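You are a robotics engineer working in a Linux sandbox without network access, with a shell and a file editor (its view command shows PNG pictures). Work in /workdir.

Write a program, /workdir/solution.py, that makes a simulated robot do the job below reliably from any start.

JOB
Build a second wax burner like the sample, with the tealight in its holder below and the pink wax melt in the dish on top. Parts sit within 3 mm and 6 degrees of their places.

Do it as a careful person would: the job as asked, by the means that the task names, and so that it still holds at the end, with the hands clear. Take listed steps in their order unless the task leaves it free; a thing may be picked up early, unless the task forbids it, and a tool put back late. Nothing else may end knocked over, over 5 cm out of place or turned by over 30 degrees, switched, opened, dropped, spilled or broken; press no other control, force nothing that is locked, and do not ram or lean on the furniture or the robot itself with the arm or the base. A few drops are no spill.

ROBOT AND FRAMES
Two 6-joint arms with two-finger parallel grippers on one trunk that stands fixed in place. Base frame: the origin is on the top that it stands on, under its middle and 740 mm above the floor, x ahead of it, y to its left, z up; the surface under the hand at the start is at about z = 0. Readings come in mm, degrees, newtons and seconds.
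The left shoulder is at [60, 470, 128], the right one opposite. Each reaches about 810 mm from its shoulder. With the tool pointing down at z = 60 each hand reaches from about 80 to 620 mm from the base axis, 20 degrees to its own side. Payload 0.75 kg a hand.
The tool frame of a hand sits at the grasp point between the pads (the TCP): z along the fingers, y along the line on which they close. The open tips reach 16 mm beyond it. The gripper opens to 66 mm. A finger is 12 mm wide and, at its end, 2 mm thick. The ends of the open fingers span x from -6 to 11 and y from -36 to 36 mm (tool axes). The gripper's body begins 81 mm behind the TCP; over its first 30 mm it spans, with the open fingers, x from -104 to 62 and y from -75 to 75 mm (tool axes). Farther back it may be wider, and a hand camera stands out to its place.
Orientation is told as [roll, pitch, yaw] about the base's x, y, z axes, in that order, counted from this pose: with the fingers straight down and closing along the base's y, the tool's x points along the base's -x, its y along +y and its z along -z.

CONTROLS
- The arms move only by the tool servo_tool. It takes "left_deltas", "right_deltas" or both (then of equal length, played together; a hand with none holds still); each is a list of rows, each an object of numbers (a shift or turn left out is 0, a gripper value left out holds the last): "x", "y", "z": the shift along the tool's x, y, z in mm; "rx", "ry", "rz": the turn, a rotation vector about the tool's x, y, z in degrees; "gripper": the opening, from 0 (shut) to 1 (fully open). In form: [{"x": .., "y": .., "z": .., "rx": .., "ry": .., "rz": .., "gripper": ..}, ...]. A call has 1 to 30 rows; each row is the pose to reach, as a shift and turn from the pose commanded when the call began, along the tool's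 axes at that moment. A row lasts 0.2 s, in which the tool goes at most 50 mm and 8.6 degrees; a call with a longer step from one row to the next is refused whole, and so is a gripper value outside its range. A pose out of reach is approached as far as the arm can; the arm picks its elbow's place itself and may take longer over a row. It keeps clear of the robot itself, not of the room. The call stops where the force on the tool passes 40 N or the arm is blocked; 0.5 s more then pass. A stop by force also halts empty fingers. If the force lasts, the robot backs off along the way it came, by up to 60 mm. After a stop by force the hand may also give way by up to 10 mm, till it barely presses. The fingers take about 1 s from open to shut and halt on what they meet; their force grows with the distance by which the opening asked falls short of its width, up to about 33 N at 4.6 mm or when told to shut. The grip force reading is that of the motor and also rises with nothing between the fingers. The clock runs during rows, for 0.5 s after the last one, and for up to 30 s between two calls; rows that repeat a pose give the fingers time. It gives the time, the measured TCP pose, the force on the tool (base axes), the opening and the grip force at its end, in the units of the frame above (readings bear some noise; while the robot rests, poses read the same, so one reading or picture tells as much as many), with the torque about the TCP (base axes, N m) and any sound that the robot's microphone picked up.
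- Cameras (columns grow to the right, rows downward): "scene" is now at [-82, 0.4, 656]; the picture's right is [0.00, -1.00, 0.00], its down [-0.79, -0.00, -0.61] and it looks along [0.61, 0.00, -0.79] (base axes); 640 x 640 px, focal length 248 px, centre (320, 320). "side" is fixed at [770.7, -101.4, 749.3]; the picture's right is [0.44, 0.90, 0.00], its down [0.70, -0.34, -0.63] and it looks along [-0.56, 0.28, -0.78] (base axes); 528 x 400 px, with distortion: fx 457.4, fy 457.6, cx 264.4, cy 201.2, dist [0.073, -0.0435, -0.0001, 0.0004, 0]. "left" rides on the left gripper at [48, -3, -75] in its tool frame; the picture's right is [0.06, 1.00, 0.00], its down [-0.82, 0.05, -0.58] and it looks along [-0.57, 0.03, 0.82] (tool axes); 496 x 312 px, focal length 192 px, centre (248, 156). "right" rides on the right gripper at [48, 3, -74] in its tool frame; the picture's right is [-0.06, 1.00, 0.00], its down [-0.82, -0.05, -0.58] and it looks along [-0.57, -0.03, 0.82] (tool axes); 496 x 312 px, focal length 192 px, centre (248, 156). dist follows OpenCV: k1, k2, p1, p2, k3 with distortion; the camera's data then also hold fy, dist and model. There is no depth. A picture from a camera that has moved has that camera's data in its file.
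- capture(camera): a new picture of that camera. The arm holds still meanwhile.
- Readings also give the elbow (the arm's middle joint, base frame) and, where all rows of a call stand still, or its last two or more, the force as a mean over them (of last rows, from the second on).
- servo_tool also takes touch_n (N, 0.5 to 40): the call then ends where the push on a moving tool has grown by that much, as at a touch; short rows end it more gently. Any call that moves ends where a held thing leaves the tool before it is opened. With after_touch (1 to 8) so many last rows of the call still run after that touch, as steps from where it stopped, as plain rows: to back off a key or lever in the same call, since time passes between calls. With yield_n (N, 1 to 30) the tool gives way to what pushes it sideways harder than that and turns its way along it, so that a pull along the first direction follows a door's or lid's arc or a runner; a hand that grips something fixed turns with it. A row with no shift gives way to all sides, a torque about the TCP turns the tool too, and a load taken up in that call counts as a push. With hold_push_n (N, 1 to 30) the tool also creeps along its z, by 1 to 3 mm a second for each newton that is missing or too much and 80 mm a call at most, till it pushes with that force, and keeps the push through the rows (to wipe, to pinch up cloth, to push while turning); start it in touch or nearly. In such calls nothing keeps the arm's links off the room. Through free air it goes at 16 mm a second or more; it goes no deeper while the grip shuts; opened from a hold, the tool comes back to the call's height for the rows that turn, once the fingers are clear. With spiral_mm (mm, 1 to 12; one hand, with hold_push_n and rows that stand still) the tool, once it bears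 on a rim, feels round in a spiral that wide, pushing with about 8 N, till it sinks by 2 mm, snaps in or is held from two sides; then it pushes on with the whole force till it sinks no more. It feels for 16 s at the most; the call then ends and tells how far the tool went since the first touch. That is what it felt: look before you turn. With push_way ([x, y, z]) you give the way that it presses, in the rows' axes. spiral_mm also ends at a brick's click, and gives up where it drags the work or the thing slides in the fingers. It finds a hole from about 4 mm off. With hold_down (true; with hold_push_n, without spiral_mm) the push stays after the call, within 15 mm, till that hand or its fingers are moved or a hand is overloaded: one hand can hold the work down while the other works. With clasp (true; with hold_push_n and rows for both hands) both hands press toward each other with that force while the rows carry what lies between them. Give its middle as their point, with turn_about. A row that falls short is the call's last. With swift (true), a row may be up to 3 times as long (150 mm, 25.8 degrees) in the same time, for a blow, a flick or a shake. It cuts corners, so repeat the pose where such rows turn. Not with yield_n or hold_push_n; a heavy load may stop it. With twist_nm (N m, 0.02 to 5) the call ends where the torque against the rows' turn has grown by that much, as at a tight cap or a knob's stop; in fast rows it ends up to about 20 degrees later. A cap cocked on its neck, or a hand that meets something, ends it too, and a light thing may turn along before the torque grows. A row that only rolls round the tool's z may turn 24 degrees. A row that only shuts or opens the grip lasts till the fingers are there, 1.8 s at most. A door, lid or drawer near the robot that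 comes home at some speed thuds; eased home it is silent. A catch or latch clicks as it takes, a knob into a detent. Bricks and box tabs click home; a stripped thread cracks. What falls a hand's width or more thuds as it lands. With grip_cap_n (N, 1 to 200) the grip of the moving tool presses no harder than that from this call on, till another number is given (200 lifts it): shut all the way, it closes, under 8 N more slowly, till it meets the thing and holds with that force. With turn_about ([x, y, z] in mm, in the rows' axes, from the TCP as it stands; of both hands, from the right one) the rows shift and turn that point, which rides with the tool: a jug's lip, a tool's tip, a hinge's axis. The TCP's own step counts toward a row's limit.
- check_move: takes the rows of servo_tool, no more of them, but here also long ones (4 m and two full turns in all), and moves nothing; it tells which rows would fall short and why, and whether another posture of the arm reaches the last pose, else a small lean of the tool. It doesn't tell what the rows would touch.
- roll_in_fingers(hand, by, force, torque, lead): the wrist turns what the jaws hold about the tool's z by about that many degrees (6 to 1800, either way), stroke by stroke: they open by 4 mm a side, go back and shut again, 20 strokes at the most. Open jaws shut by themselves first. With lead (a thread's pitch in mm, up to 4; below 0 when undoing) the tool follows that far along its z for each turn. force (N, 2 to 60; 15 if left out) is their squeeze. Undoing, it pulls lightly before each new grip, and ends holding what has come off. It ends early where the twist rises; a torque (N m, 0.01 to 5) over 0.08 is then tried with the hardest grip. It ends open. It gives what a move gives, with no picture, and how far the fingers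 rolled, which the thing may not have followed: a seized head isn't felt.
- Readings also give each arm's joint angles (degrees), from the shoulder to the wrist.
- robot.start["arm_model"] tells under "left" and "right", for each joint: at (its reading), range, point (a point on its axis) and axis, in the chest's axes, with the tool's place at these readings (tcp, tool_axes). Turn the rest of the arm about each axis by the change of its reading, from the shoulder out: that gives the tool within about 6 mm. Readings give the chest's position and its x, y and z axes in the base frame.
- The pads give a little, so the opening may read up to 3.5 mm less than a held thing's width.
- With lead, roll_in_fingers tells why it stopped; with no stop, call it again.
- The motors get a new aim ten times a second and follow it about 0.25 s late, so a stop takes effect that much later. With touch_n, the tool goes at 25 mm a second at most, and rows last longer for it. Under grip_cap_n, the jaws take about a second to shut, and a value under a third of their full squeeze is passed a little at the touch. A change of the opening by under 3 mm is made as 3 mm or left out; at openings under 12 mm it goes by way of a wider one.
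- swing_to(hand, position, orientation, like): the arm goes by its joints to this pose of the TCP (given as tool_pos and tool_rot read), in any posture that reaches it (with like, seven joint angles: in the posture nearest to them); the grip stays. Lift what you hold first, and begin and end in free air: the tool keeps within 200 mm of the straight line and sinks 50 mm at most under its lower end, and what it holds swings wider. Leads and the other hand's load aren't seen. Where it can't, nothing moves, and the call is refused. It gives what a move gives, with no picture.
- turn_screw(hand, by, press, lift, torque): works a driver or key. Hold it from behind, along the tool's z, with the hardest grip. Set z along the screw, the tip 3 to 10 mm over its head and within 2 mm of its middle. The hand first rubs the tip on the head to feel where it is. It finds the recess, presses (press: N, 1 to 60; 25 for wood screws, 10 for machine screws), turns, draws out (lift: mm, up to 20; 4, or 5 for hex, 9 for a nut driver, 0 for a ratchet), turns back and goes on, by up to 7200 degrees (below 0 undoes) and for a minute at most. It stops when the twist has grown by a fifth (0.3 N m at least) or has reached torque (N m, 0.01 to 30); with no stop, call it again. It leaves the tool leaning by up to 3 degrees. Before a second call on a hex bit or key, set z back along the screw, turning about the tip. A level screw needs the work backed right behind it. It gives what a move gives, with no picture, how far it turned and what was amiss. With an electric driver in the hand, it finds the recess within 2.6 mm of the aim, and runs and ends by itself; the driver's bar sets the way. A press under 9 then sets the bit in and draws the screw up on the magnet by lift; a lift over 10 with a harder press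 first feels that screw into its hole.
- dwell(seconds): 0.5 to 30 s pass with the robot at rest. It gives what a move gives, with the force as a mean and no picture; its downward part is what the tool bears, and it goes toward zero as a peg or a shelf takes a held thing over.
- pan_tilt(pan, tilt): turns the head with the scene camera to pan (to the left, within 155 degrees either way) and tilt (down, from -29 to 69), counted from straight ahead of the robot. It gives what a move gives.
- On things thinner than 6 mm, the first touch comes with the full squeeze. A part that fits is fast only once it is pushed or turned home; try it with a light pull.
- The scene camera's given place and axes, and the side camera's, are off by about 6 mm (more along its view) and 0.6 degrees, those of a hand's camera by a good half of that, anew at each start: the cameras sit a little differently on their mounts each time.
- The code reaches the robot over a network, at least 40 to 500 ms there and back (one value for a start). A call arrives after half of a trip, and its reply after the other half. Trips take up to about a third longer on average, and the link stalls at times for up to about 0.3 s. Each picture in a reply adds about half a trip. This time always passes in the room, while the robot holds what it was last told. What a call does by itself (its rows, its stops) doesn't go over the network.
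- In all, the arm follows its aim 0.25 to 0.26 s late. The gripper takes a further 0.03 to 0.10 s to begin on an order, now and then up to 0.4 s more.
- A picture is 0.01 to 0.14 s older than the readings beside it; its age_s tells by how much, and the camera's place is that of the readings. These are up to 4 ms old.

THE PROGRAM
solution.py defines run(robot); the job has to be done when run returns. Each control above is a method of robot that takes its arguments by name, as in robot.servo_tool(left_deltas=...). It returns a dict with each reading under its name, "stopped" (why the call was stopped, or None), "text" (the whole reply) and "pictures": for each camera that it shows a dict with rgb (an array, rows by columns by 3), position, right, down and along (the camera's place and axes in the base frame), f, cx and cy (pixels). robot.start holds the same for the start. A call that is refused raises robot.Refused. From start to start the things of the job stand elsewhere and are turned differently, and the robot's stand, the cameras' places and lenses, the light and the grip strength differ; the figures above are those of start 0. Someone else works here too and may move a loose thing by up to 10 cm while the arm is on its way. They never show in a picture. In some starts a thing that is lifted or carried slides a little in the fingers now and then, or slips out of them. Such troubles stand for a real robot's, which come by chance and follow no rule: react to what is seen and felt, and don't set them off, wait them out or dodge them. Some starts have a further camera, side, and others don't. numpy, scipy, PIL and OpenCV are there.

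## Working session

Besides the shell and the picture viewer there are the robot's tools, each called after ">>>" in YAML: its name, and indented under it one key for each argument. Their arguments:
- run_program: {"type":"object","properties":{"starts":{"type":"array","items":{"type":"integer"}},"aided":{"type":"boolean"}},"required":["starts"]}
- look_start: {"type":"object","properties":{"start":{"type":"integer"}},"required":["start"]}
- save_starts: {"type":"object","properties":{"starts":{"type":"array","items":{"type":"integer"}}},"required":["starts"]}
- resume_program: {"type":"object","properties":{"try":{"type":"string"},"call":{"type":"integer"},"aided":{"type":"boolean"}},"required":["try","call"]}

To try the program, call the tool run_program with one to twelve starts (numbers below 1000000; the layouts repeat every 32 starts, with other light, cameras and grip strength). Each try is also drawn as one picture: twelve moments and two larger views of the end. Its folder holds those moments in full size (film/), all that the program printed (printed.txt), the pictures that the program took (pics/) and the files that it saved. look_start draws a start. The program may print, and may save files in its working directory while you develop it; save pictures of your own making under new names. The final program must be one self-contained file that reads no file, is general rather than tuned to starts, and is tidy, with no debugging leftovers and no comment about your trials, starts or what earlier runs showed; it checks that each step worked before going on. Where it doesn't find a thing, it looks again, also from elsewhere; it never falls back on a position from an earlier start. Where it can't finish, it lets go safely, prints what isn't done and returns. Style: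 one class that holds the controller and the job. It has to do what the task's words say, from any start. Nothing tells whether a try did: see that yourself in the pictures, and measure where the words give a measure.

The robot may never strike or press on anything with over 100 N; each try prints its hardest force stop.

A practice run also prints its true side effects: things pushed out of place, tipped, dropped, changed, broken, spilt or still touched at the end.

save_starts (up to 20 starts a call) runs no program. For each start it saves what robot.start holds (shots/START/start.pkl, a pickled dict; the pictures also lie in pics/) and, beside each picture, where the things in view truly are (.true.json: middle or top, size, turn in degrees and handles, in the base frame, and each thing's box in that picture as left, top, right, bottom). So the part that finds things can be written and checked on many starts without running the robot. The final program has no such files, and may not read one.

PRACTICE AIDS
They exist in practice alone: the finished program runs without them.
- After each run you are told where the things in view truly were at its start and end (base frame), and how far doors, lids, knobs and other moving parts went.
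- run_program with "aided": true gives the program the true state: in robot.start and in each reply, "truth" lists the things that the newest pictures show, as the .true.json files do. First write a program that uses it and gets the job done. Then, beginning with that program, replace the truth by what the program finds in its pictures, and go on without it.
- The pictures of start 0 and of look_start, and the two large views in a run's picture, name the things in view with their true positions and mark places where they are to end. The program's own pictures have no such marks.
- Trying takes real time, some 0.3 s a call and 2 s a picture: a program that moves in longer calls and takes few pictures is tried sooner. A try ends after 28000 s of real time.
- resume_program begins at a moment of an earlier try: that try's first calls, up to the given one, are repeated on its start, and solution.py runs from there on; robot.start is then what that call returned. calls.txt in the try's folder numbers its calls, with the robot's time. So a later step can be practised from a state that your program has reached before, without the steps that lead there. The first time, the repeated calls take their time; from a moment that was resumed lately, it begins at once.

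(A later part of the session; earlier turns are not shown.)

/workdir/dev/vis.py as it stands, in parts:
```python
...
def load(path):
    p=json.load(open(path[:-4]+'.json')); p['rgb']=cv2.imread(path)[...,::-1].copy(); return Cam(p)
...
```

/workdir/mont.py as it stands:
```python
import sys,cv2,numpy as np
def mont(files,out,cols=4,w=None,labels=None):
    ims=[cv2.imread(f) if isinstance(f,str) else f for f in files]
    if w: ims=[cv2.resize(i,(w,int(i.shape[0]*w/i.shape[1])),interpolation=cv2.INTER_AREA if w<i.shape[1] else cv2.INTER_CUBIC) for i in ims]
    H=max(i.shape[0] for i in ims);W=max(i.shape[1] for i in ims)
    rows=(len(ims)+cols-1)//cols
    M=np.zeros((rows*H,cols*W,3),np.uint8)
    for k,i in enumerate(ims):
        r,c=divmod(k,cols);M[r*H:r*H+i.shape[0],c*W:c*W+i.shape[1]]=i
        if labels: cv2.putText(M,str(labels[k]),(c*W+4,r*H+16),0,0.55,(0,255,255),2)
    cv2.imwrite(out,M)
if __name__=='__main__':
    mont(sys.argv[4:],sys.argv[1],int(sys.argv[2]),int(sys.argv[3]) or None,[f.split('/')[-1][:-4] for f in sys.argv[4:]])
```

```bash
cd /workdir; cat solution.py; cat dev/t6.py; cat dev/t7.py; cat shots/0/pics/000_scene.true.json | head -120
```

```text
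import numpy as np, pickle, time
from scipy.spatial.transform import Rotation as Rot
DOWN=np.diag([-1.,1,-1])
def rpy(r): return Rot.from_euler('xyz',r,degrees=True).as_matrix()@DOWN
class X:
    def __init__(s,robot):
        s.r=robot; s.last=robot.start; s.log=[('start',{},robot.start)]
    def call(s,name,**k):
        t=time.time()
        o=getattr(s.r,name)(**k); s.log.append((name,k,o))
        if 'left_tool_pos' in o: s.last=o
        return o
    def pose(s,h): return np.array(s.last[h+'_tool_pos']),rpy(s.last[h+'_tool_rot'])
    def delta(s,h,d,rv=(0,0,0),g=None,speed=25,hold=1,**k):
        d=np.array(d,float);rv=np.array(rv,float)
        n=int(max(1,np.ceil(np.linalg.norm(d)/speed),np.ceil(np.linalg.norm(rv)/6)))
        rows=[]
        for i in list(range(1,n+1))+[n]*hold:
            f=i/n
            r=dict(zip(('x','y','z','rx','ry','rz'),map(float,np.r_[d*f,rv*f])))
            if g is not None: r['gripper']=g
            rows.append(r)
        return s.call('servo_tool',**{h+'_deltas':rows[:30]},**k)
    def go(s,h,p,R,it=1,**k):
        for i in range(it):
            p0,R0=s.pose(h)
            o=s.delta(h,R0.T@(np.array(p)-p0),Rot.from_matrix(R0.T@R).as_rotvec(degrees=True),**k)
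            print('go',h,np.round(p,1),'->',o[h+'_tool_pos'],o[h+'_tool_rot'],o[h+'_ft_force'],o['stopped'],o['time'],list(o.get('pictures',{})))
        return o
    def save(s): pickle.dump(s.log,open('log.pkl','wb'))
    def truth(s,name):
        for e in reversed(s.log):
            t=[x for x in e[2].get('truth',[]) if x['name']==name]
            if t: return t
J6=[0,1,3,4,5,6]
class Kin:
    def __init__(s,st,h):
        m=st['arm_model'][h]; o=np.array(st['chest position'])
        s.at=np.array(m['at'])[J6]; s.pt=np.array(m['point'])[J6]+o; s.ax=np.array(m['axis'])[J6]; s.ax/=np.linalg.norm(s.ax,axis=1,keepdims=True)
        s.p=np.array(m['tcp'])+o; u,_,v=np.linalg.svd(np.array(m['tool_axes']).T); s.R=u@v
    def fk(s,q,jac=False):
        R=np.eye(3);t=np.zeros(3);A=[];P=[]
        for a,p,d in zip(s.ax,s.pt,q-s.at):
            A.append(R@a);P.append(R@p+t)
            r=Rot.from_rotvec(a*d,degrees=True).as_matrix(); t=R@(p-r@p)+t; R=R@r
        p=R@s.p+t
        if jac: return p,R@s.R,np.vstack([np.cross(A,p-np.array(P)).T*np.pi/180,np.array(A).T])
        return p,R@s.R
    def ik(s,p,R,q):
        q=np.array(q,float)
        for i in range(20):
            p0,R0,J=s.fk(q,True); e=np.r_[p-p0,Rot.from_matrix(R@R0.T).as_rotvec(degrees=True)]
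            q+=np.linalg.solve(J,e)
            if abs(e).max()<1e-4: break
        return q
def run(robot):
    x=X(robot)
    np.set_printoptions(precision=2,suppress=True,linewidth=200)
    try:
        x.go('right',[330,-250,230],DOWN)
        for h,pos in (('left',[350,200,190]),('right',[330,-200,160])):
            k=Kin(robot.start,h)
            x.go(h,pos,DOWN)
            p,R=x.pose(h); q=k.ik(p,R,np.array(x.last[h+'_joint angles'])[J6]); qc=q.copy(); q0=q.copy()
            def cmd(qs):
                nonlocal qc
                p,R=k.fk(qc); rows=[]
                for q in qs:
                    p1,R1=k.fk(q); rows.append(dict(zip(('x','y','z','rx','ry','rz'),map(float,np.r_[R.T@(p1-p),Rot.from_matrix(R.T@R1).as_rotvec(degrees=True)]))))
                o=x.call('servo_tool',**{h+'_deltas':rows}); qc=qs[-1].copy()
                p,R=x.pose(h); qm=k.ik(p,R,qc); J=k.fk(qm,True)[2]
                tau=J[:3].T@o[h+'_ft_force']*180/np.pi/1000+J[3:].T@o[h+'_torque']
                print(h,'cmd',qc-q0,'lag',qc-qm,'tau',tau,o['time'])
            sg=np.array([1,-1,1,1,1,1.])
            for a in (2,-2,2,-2):
                cmd([qc+(q0+a*sg-qc)*f for f in (.25,.5,.75,1,1,1)])
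            cmd([qc]*5);cmd([qc]*10)
            for a in np.r_[np.arange(-1.7,1.1,0.3),np.arange(0.7,-1.3,-0.3)]:
                cmd([q0+a*sg]*3)
            for a in (2,-2,2,-2):
                cmd([qc+(q0+a*sg-qc)*f for f in np.r_[np.linspace(0.05,1,20),1,1]])
            for rep in range(3):
                cmd([q0+sg*(-1)**(i+rep)*(1.2-i*0.08) for i in range(14) for _ in range(2)]+[q0,q0])
        def pose(yaw,tilt): return Rot.from_euler('yz',[-tilt,yaw],degrees=True).as_matrix()@DOWN
        x.go('left',[330,230,210],DOWN)
        for p,R in (([251-15,-108,80],pose(0,0)),([251-60,-108,50],pose(0,20)),([377-15,-91,80],pose(0,0)),([377-50,-91,60],pose(0,20)),([452-25,-67,80],pose(0,15)),([452-60,-67,70],pose(0,25))):
            x.go('right',np.array(p)+[0,0,50],R);x.go('right',p,R); x.call('capture',camera='right')
        x.go('right',[300,-100,200],DOWN)
        for p,R in (([450,120,150],pose(0,0)),([450,120,80],pose(0,0)),([350,180,200],pose(0,0)),([330,290,180],pose(0,0)),([330,290,180],pose(80,0)),([350,410,190],pose(0,0)),([350,410,220],pose(0,0)),([250,330,220],pose(0,0)),([250,350,130],pose(0,35)),([250,330,220],pose(0,0))):
            x.go('left',p,R); x.call('capture',camera='left')
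        x.go('right',[280,-100,130],pose(90,50))
        for yaw in (0,90,-90):
            x.go('left',[280,120,200],pose(yaw,0)); x.call('capture',camera='right'); x.call('capture',camera='side')
    finally:
        x.save()
import sys,pickle; sys.path.insert(0,'dev'); sys.path.insert(0,'.')
from vis import *; from mont import mont
def toolcam(o,p,h):
    c=Cam(p);R=rpy(o[h+'_tool_rot']); c.t=R.T@(c.t-o[h+'_tool_pos']); c.R=c.R@R; return c
V=[]
for s in range(32):
    st=pickle.load(open(f'shots/{s}/start.pkl','rb'))
    for h in ('left','right'): V.append(((s,h),toolcam(st,st['pictures'][h],h),st[h+'_width']))
L=pickle.load(open('runs/004_start0/log.pkl','rb'))
for n,a,o in L[-8:]:
    if n=='capture' and tp['left_width']>5: V.append(((0,'left'),toolcam(tp,o['pictures']['left'],'left'),tp['left_width']))
    else: tp=o
keys=sorted({v[0] for v in V})
# A near tip corner, B far tip corner, C along outer-near edge, D along inner-far edge
g=np.array([6.,0,16, -2,0,16, 11,9,-14, -16,1,-44])
def segs(g,w):
    A,B,C,D=g.reshape(4,3); P=[];T=[]
    for sg in (-1,1):
        f=lambda p:np.array([p[0],sg*(w/2+p[1]),p[2]])
        for a,b,n,lo,hi in ((A,B,6,.2,.8),(A,C,14,.12,1),(B,D,14,.08,1)):
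            t=np.linspace(lo,hi,n)[:,None]; P.append(f(a)+t*(f(b)-f(a))); T.append(np.tile((f(b)-f(a))/np.linalg.norm(b-a),(n,1)))
    return np.vstack(P),np.vstack(T)
if __name__=='__main__':
  X={k:np.zeros(6) for k in keys}
  g0=g.copy()
  for rng in (14,10,7,5,3,2,2):
    O=[]
    for k,c,w in V:
        cc=c.moved(X[k]); P,T=segs(g,w)
        import copy; cd=copy.copy(cc); cd.rgb=np.repeat(np.clip(cc.rgb.max(2,keepdims=True),60,150),3,2) if rng>3 else cc.rgb
        O.append(edges(cd,P,T,rng))
    def res(z):
        g=z[:12]; r=[(g-g0)/np.array([9,9,9,9,9,9,9,9,.01,9,9,.01])*0.3]
        for (k,c,w),(e,n,ok) in zip(V,O):
            i=12+6*keys.index(k); r.append(((c.moved(z[i:i+6]).proj(segs(g,w)[0])-e)*n).sum(1)*ok)
        r.append((z[12:].reshape(-1,6)/[2,2,2,.25,.25,.25]).ravel()*0.3)
        return np.concatenate(r)
    z=np.r_[g,np.ravel([X[k] for k in keys])]
    S=np.zeros((len(res(z)),len(z)),bool); S[:,:12]=True; a=12
    for k,c,w in V:
        i=12+6*keys.index(k); S[a:a+68,i:i+6]=True; a+=68
    S[a:,12:]=np.eye(len(z)-12,dtype=bool)
    z=least_squares(res,z,jac_sparsity=S,loss='soft_l1',f_scale=max(.4,rng/5),max_nfev=15).x
    g=z[:12]; X={k:z[12+6*i:18+6*i] for i,k in enumerate(keys)}
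    print(rng,g,np.median(abs(res(z))))
  for h in ('left','right'):
    a=np.array([X[k] for k in keys if k[1]==h]); print(h,a.mean(0),a.std(0),abs(a).max(0))
    a=np.array([V[i][1].moved(X[V[i][0]]).t for i in range(64) if V[i][0][1]==h]); print(a.mean(0),a.std(0))
  print(X[(0,'left')],X[(0,'right')])
  mont([draw(c.moved(X[k]),[segs(g,w)[0]],3)[250:700,400:1100] for k,c,w in V[:7]+V[-3:-1]],'pics/z.png',3)
import sys,pickle; sys.path.insert(0,'dev'); sys.path.insert(0,'.')
from vis import *; from mont import mont
from explib import Kin,J6
y=np.radians(86.0); K=np.array([[np.cos(y),-np.sin(y),0],[np.sin(y),np.cos(y),0],[0,0,1]]); o=np.array([406,182,0.])
def line(a,b,n): 
    a=o+K@a;b=o+K@b; return a+np.linspace(0,1,n)[:,None]*(b-a),np.tile((b-a)/np.linalg.norm(b-a),(n,1))
def model(cam):
    out=[]
    for c,r,h in (((0,38,27),56,18),((-142,35,28),55,10)):
        P,T=circle(o+K@c,r,120); n=np.cross(T,[0,0,1]); vis=((cam.t-P)*n).sum(1)<0
        out.append((P[vis],T[vis]))
    C=[(-300,-105,9),(300,-105,9),(300,105,9),(-300,105,9)]
    for i in range(4): out.append(line(C[i],C[(i+1)%4],100 if i%2==0 else 50))
    P,T=np.vstack([a for a,b in out]),np.vstack([b for a,b in out])
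    ok=(P-cam.t)@cam.R[2]>30
    return P[ok],T[ok]
MT={'left':np.array([-1.21,-1.48,-3.15,-0.43,0.01,0.24]),'right':np.array([-0.75,0.94,-5.92,0.17,0.08,0.36])}
OUT=[]
import copy
for run in ('004','005'):
  L=pickle.load(open(f'runs/{run}_start0/log.pkl','rb'))
  for i,(nm,a,r) in enumerate(L):
    if nm!='capture': tp=r; continue
    h=a['camera']
    if h=='side': continue
    c0=Cam(r['pictures'][h]); R=rpy(tp[h+'_tool_rot']); p=np.array(tp[h+'_tool_pos'])
    m=copy.copy(c0); m.t=R.T@(c0.t-p); m.R=c0.R@R; m=m.moved(MT[h])
    c0.t=p+R@m.t; c0.R=m.R@R.T
    c=c0; x=np.zeros(6)
    f=c0.rgb.astype(float); teal=np.clip(((f[...,1]+f[...,2])/2-f[...,0])/((f[...,1]+f[...,2])/2+f[...,0]+30)/0.1,0,1)
    dark=cv2.dilate(cv2.morphologyEx(((f.max(2)<75)&(teal<.5)).astype(np.uint8),cv2.MORPH_OPEN,np.ones((7,7))),np.ones((7,7)))
    for rng in (20,14,10,6,4,3,2,2):
        P,T=model(c); cd=copy.copy(c)
        if rng>3: cd.rgb=np.repeat(teal[...,None]*100,3,2)
        e,n,ok=edges(cd,P,T,rng); ij=np.clip(e.round().astype(int),0,[495,311]); ok&=dark[ij[:,1],ij[:,0]]==0
        x=least_squares(lambda x:np.r_[((c0.moved(x).proj(P[ok])-e[ok])*n[ok]).sum(1),x/[10,10,10,4,4,4]*.5],x,loss='cauchy',f_scale=rng/6).x; c=c0.moved(x)
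    rs=((c.proj(P[ok])-e[ok])*n[ok]).sum(1)
    Rt=c.R.T@m.R; pt=c.t-Rt@m.t
    q=np.array(tp[h+'_joint angles'])[J6]
    k=Kin(L[0][2],h); J=k.fk(q,True)[2]; ev=np.r_[pt-p,Rot.from_matrix(Rt@R.T).as_rotvec(degrees=True)]
    print(run,i,h,p,tp[h+'_tool_rot'],'err',ev,'dq',np.linalg.solve(J,ev),ok.sum(),round(np.median(abs(rs)),2))
    OUT.append((run,i,h,c,pt,Rt))
pickle.dump(OUT,open('dev/cams0.pkl','wb'))
{"time_s": 0.0, "things": [{"name": "burner base", "centre": [368.0, 184.0, 18.0], "size": [112.0, 112.0, 18.0], "yaw": 86.0, "tilt": 0, "foot_top_z": [9.0, 27.0], "box": [242, 312, 280, 345]}, {"name": "brass leg", "centre": [448.0, 291.0, 65.0], "size": [13.0, 13.0, 103.0], "yaw": 86.0, "tilt": 0, "foot_top_z": [14.0, 117.0], "box": [222, 286, 234, 308]}, {"name": "brass leg", "centre": [398.0, 294.0, 65.0], "size": [13.0, 13.0, 103.0], "yaw": 86.0, "tilt": 0, "foot_top_z": [14.0, 117.0], "box": [217, 299, 230, 320]}, {"name": "brass leg", "centre": [348.0, 297.0, 65.0], "size": [13.0, 13.0, 103.0], "yaw": 86.0, "tilt": 0, "foot_top_z": [14.0, 117.0], "box": [211, 312, 225, 334]}, {"name": "tealight holder", "centre": [465.0, 120.0, 18.0], "size": [48.0, 48.0, 18.0], "yaw": 86.0, "tilt": 0, "foot_top_z": [9.0, 27.0], "box": [277, 298, 292, 312]}, {"name": "white tealight", "centre": [377.0, -91.0, 21.0], "size": [38.0, 38.0, 23.0], "yaw": 53.0, "tilt": 0, "foot_top_z": [9.0, 32.0], "box": [344, 320, 356, 333]}, {"name": "burner ring", "centre": [363.0, 42.0, 23.0], "size": [110.0, 110.0, 10.0], "yaw": 86.0, "tilt": 0, "foot_top_z": [18.0, 28.0], "box": [289, 314, 325, 345]}, {"name": "melt dish", "centre": [251.0, -108.0, 13.0], "size": [58.0, 58.0, 26.0], "yaw": -75.0, "tilt": 0, "foot_top_z": [0.0, 26.0], "box": [348, 352, 370, 374]}, {"name": "pink wax melt", "centre":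 [452.0, -67.0, 18.0], "size": [39.0, 39.0, 18.0], "yaw": -41.0, "tilt": 0, "foot_top_z": [9.0, 27.0], "box": [336, 303, 347, 314]}, {"name": "sample burner", "centre": [380.0, 412.0, 70.0], "size": [112.0, 112.0, 122.0], "yaw": 86.0, "tilt": 0, "foot_top_z": [9.0, 131.0], "box": [154, 290, 209, 341]}, {"name": "teal kit board", "centre": [406.0, 182.0, 15.0], "size": [600.0, 210.0, 29.0], "yaw": 86.0, "tilt": 0, "foot_top_z": [0.0, 29.0], "box": [159, 292, 359, 355]}]}
```

View /workdir/start0/pics/000_side.png

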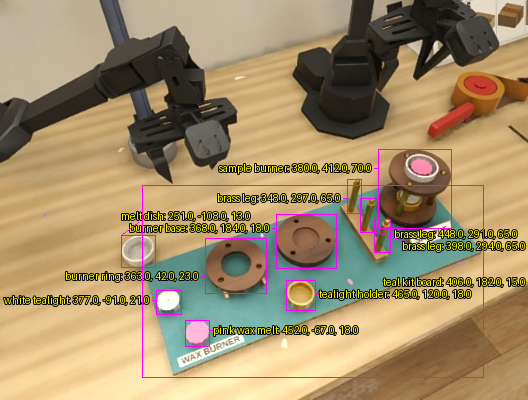

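```bash
cd /workdir; ls runs/004_start0/pics runs/005_start0/pics; python3 mont.py pics/m4.png 4 496 $(ls runs/004_start0/pics/*_left.png runs/004_start0/pics/*_right.png | head -20);  python3 mont.py pics/m5.png 4 496 $(ls runs/005_start0/pics/*_left.png runs/005_start0/pics/*_right.png | head -24)
```

```text
runs/004_start0/pics:
000_left.json
000_left.png
000_right.json
000_right.png
000_scene.json
000_scene.png
000_side.json
000_side.png
002_left.json
002_left.png
005_left.json
005_left.png
009_left.json
009_left.png
012_left.json
012_left.png
016_left.json
016_left.png
064_left.json
064_left.png
066_left.json
066_left.png
068_left.json
068_left.png
071_left.json
071_left.png

runs/005_start0/pics:
000_left.json
000_left.png
000_right.json
000_right.png
000_scene.json
000_scene.png
000_side.json
000_side.png
090_right.json
090_right.png
093_right.json
093_right.png
097_right.json
097_right.png
100_right.json
100_right.png
103_right.json
103_right.png
107_right.json
107_right.png
110_left.json
110_left.png
112_left.json
112_left.png
115_left.json
115_left.png
117_left.json
117_left.png
119_left.json
119_left.png
122_left.json
122_left.png
124_left.json
124_left.png
126_left.json
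126_left.png
128_left.json
128_left.png
130_left.json
130_left.png
134_right.json
134_right.png
135_side.json
135_side.png
137_right.json
137_right.png
138_side.json
138_side.png
141_right.json
141_right.png
142_side.json
142_side.png
```

View /workdir/pics/m5.png

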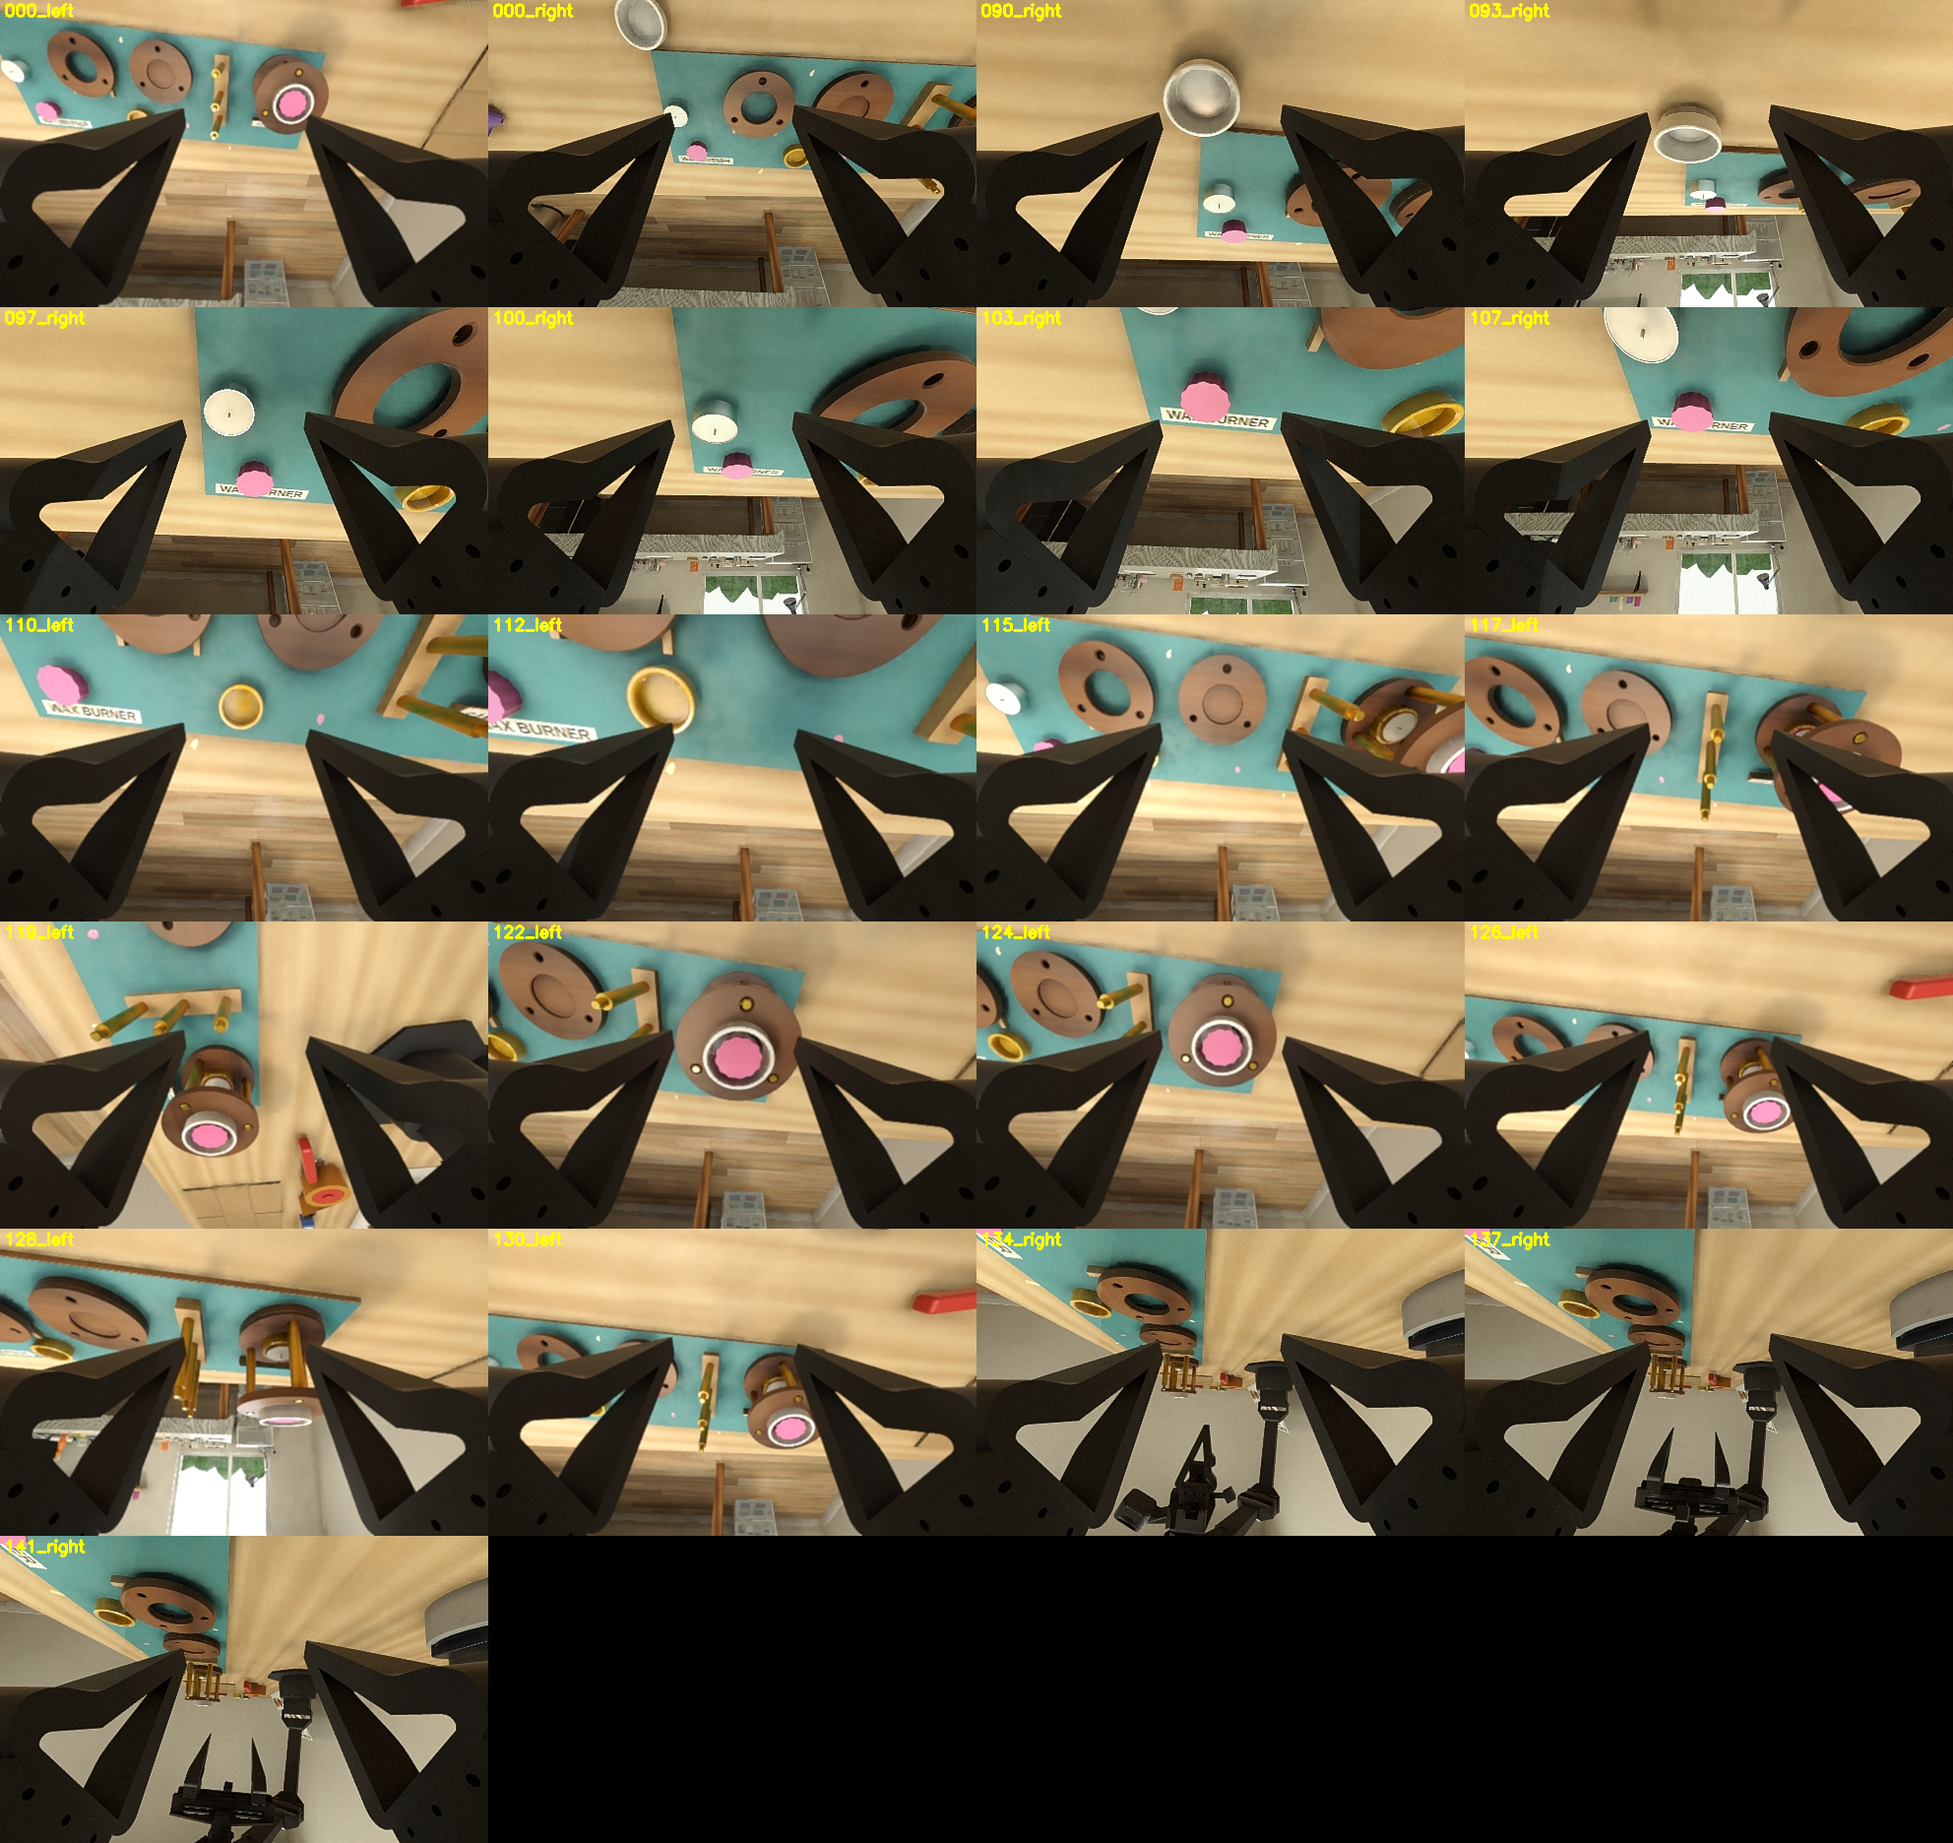

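View /workdir/pics/m4.png

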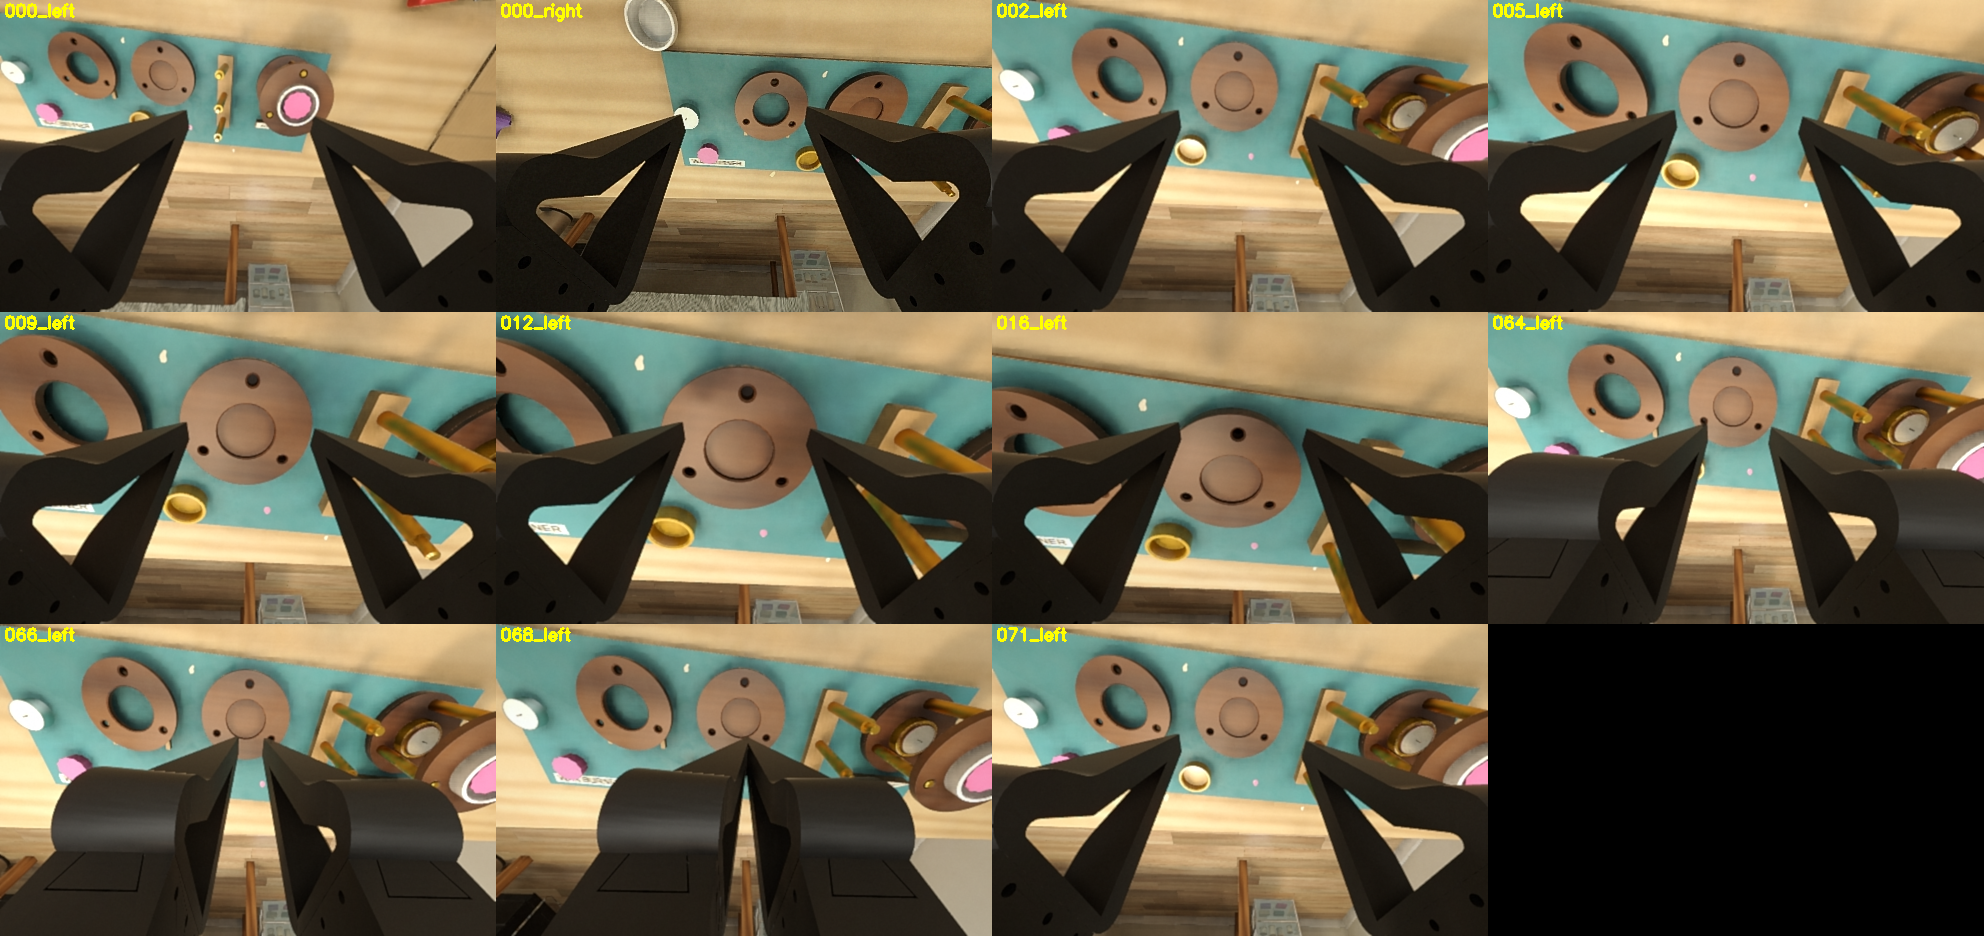

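```bash
cd /workdir; cat > dev/z.py <<'E'
import sys,cv2,numpy as np
sys.path.insert(0,'/workdir')
from mont import mont
def crop(f,x,y,w,h,W=560):
    im=cv2.imread(f)[y:y+h,x:x+w]; return cv2.resize(im,(W,int(W*h/w)),interpolation=cv2.INTER_CUBIC)
if __name__=='__main__':
    a='runs/004_start0/pics/';b='runs/005_start0/pics/'
    mont([crop(a+'012_left.png',160,45,170,130),crop(b+'097_right.png',330,0,166,130),crop(b+'090_right.png',170,45,120,100),crop(b+'112_left.png',120,40,110,90),crop(b+'119_left.png',80,55,180,130),crop(b+'097_right.png',195,70,120,130)],'pics/z.png',3)
E
python3 dev/z.py; python3 - <<'E'
import pickle
st=pickle.load(open('/workdir/shots/0/start.pkl','rb'))
print(st.keys()); print(st['arm_model']['left']); print({k:v for k,v in st['pictures']['side'].items() if k!='rgb'}); print({k:v for k,v in st['pictures']['left'].items() if k!='rgb'})
E
```

```text
dict_keys(['stopped', 'text', 'time', 'left_tool_pos', 'left_tool_rot', 'left_ft_force', 'left_torque', 'left_width', 'left_grip_force', 'left_joint angles', 'left_elbow', 'right_tool_pos', 'right_tool_rot', 'right_ft_force', 'right_torque', 'right_width', 'right_grip_force', 'right_joint angles', 'right_elbow', 'chest position', 'chest axes', 'head pan, tilt', 'pictures', 'arm_model'])
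{'at': [24.96, -6.61, 0.0, 80.02, 0.05, 107.59, 24.93], 'range': [[-175.0, 175.0], [-104.0, 70.0], [0.0, 0.0], [2.0, 178.0], [-175.0, 175.0], [-105.0, 126.0], [-175.0, 175.0]], 'point': [[60.0, 470.0, -48.0], [60.0, 470.0, 0.0], [60.0, 470.0, 0.0], [82.3, 459.6, 304.9], [256.1, 378.7, 362.0], [343.0, 338.3, 390.6], [341.3, 339.0, 285.8]], 'axis': [[0.0, 0.0, -1.0], [0.422, 0.9066, 0.0], [0.0, 0.0, 0.0], [0.422, 0.9066, 0.0], [-0.8689, 0.4044, -0.2856], [0.4222, 0.9065, -0.0008], [0.016, -0.0066, 0.9999]], 'slides': [False, False, False, False, False, False, False], 'tcp': [339.8, 339.6, 190.9], 'tool_axes': [[-0.9999, -0.0002, 0.0153], [-0.0001, 1.0, 0.0066], [-0.0153, 0.0066, -0.9999]]}
{'position': array([ 770.7, -101.4,  749.3]), 'right': array([0.4384, 0.8988, 0.    ]), 'down': array([ 0.6999, -0.3414, -0.6274]), 'along': array([-0.5639,  0.2751, -0.7787]), 'f': 457.4, 'cx': 264.4, 'cy': 201.2, 'fy': 457.6, 'dist': array([ 0.073 , -0.0435, -0.0001,  0.0004,  0.    ]), 'model': 'radial', 'age_s': 0.104}
{'position': array([292.3, 335.9, 394. ]), 'right': array([-0.0595,  0.9982,  0.0078]), 'down': array([0.8253, 0.0448, 0.563 ]), 'along': array([ 0.5616,  0.0399, -0.8265]), 'f': 191.5, 'cx': 248.0, 'cy': 156.0, 'age_s': 0.099}
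```

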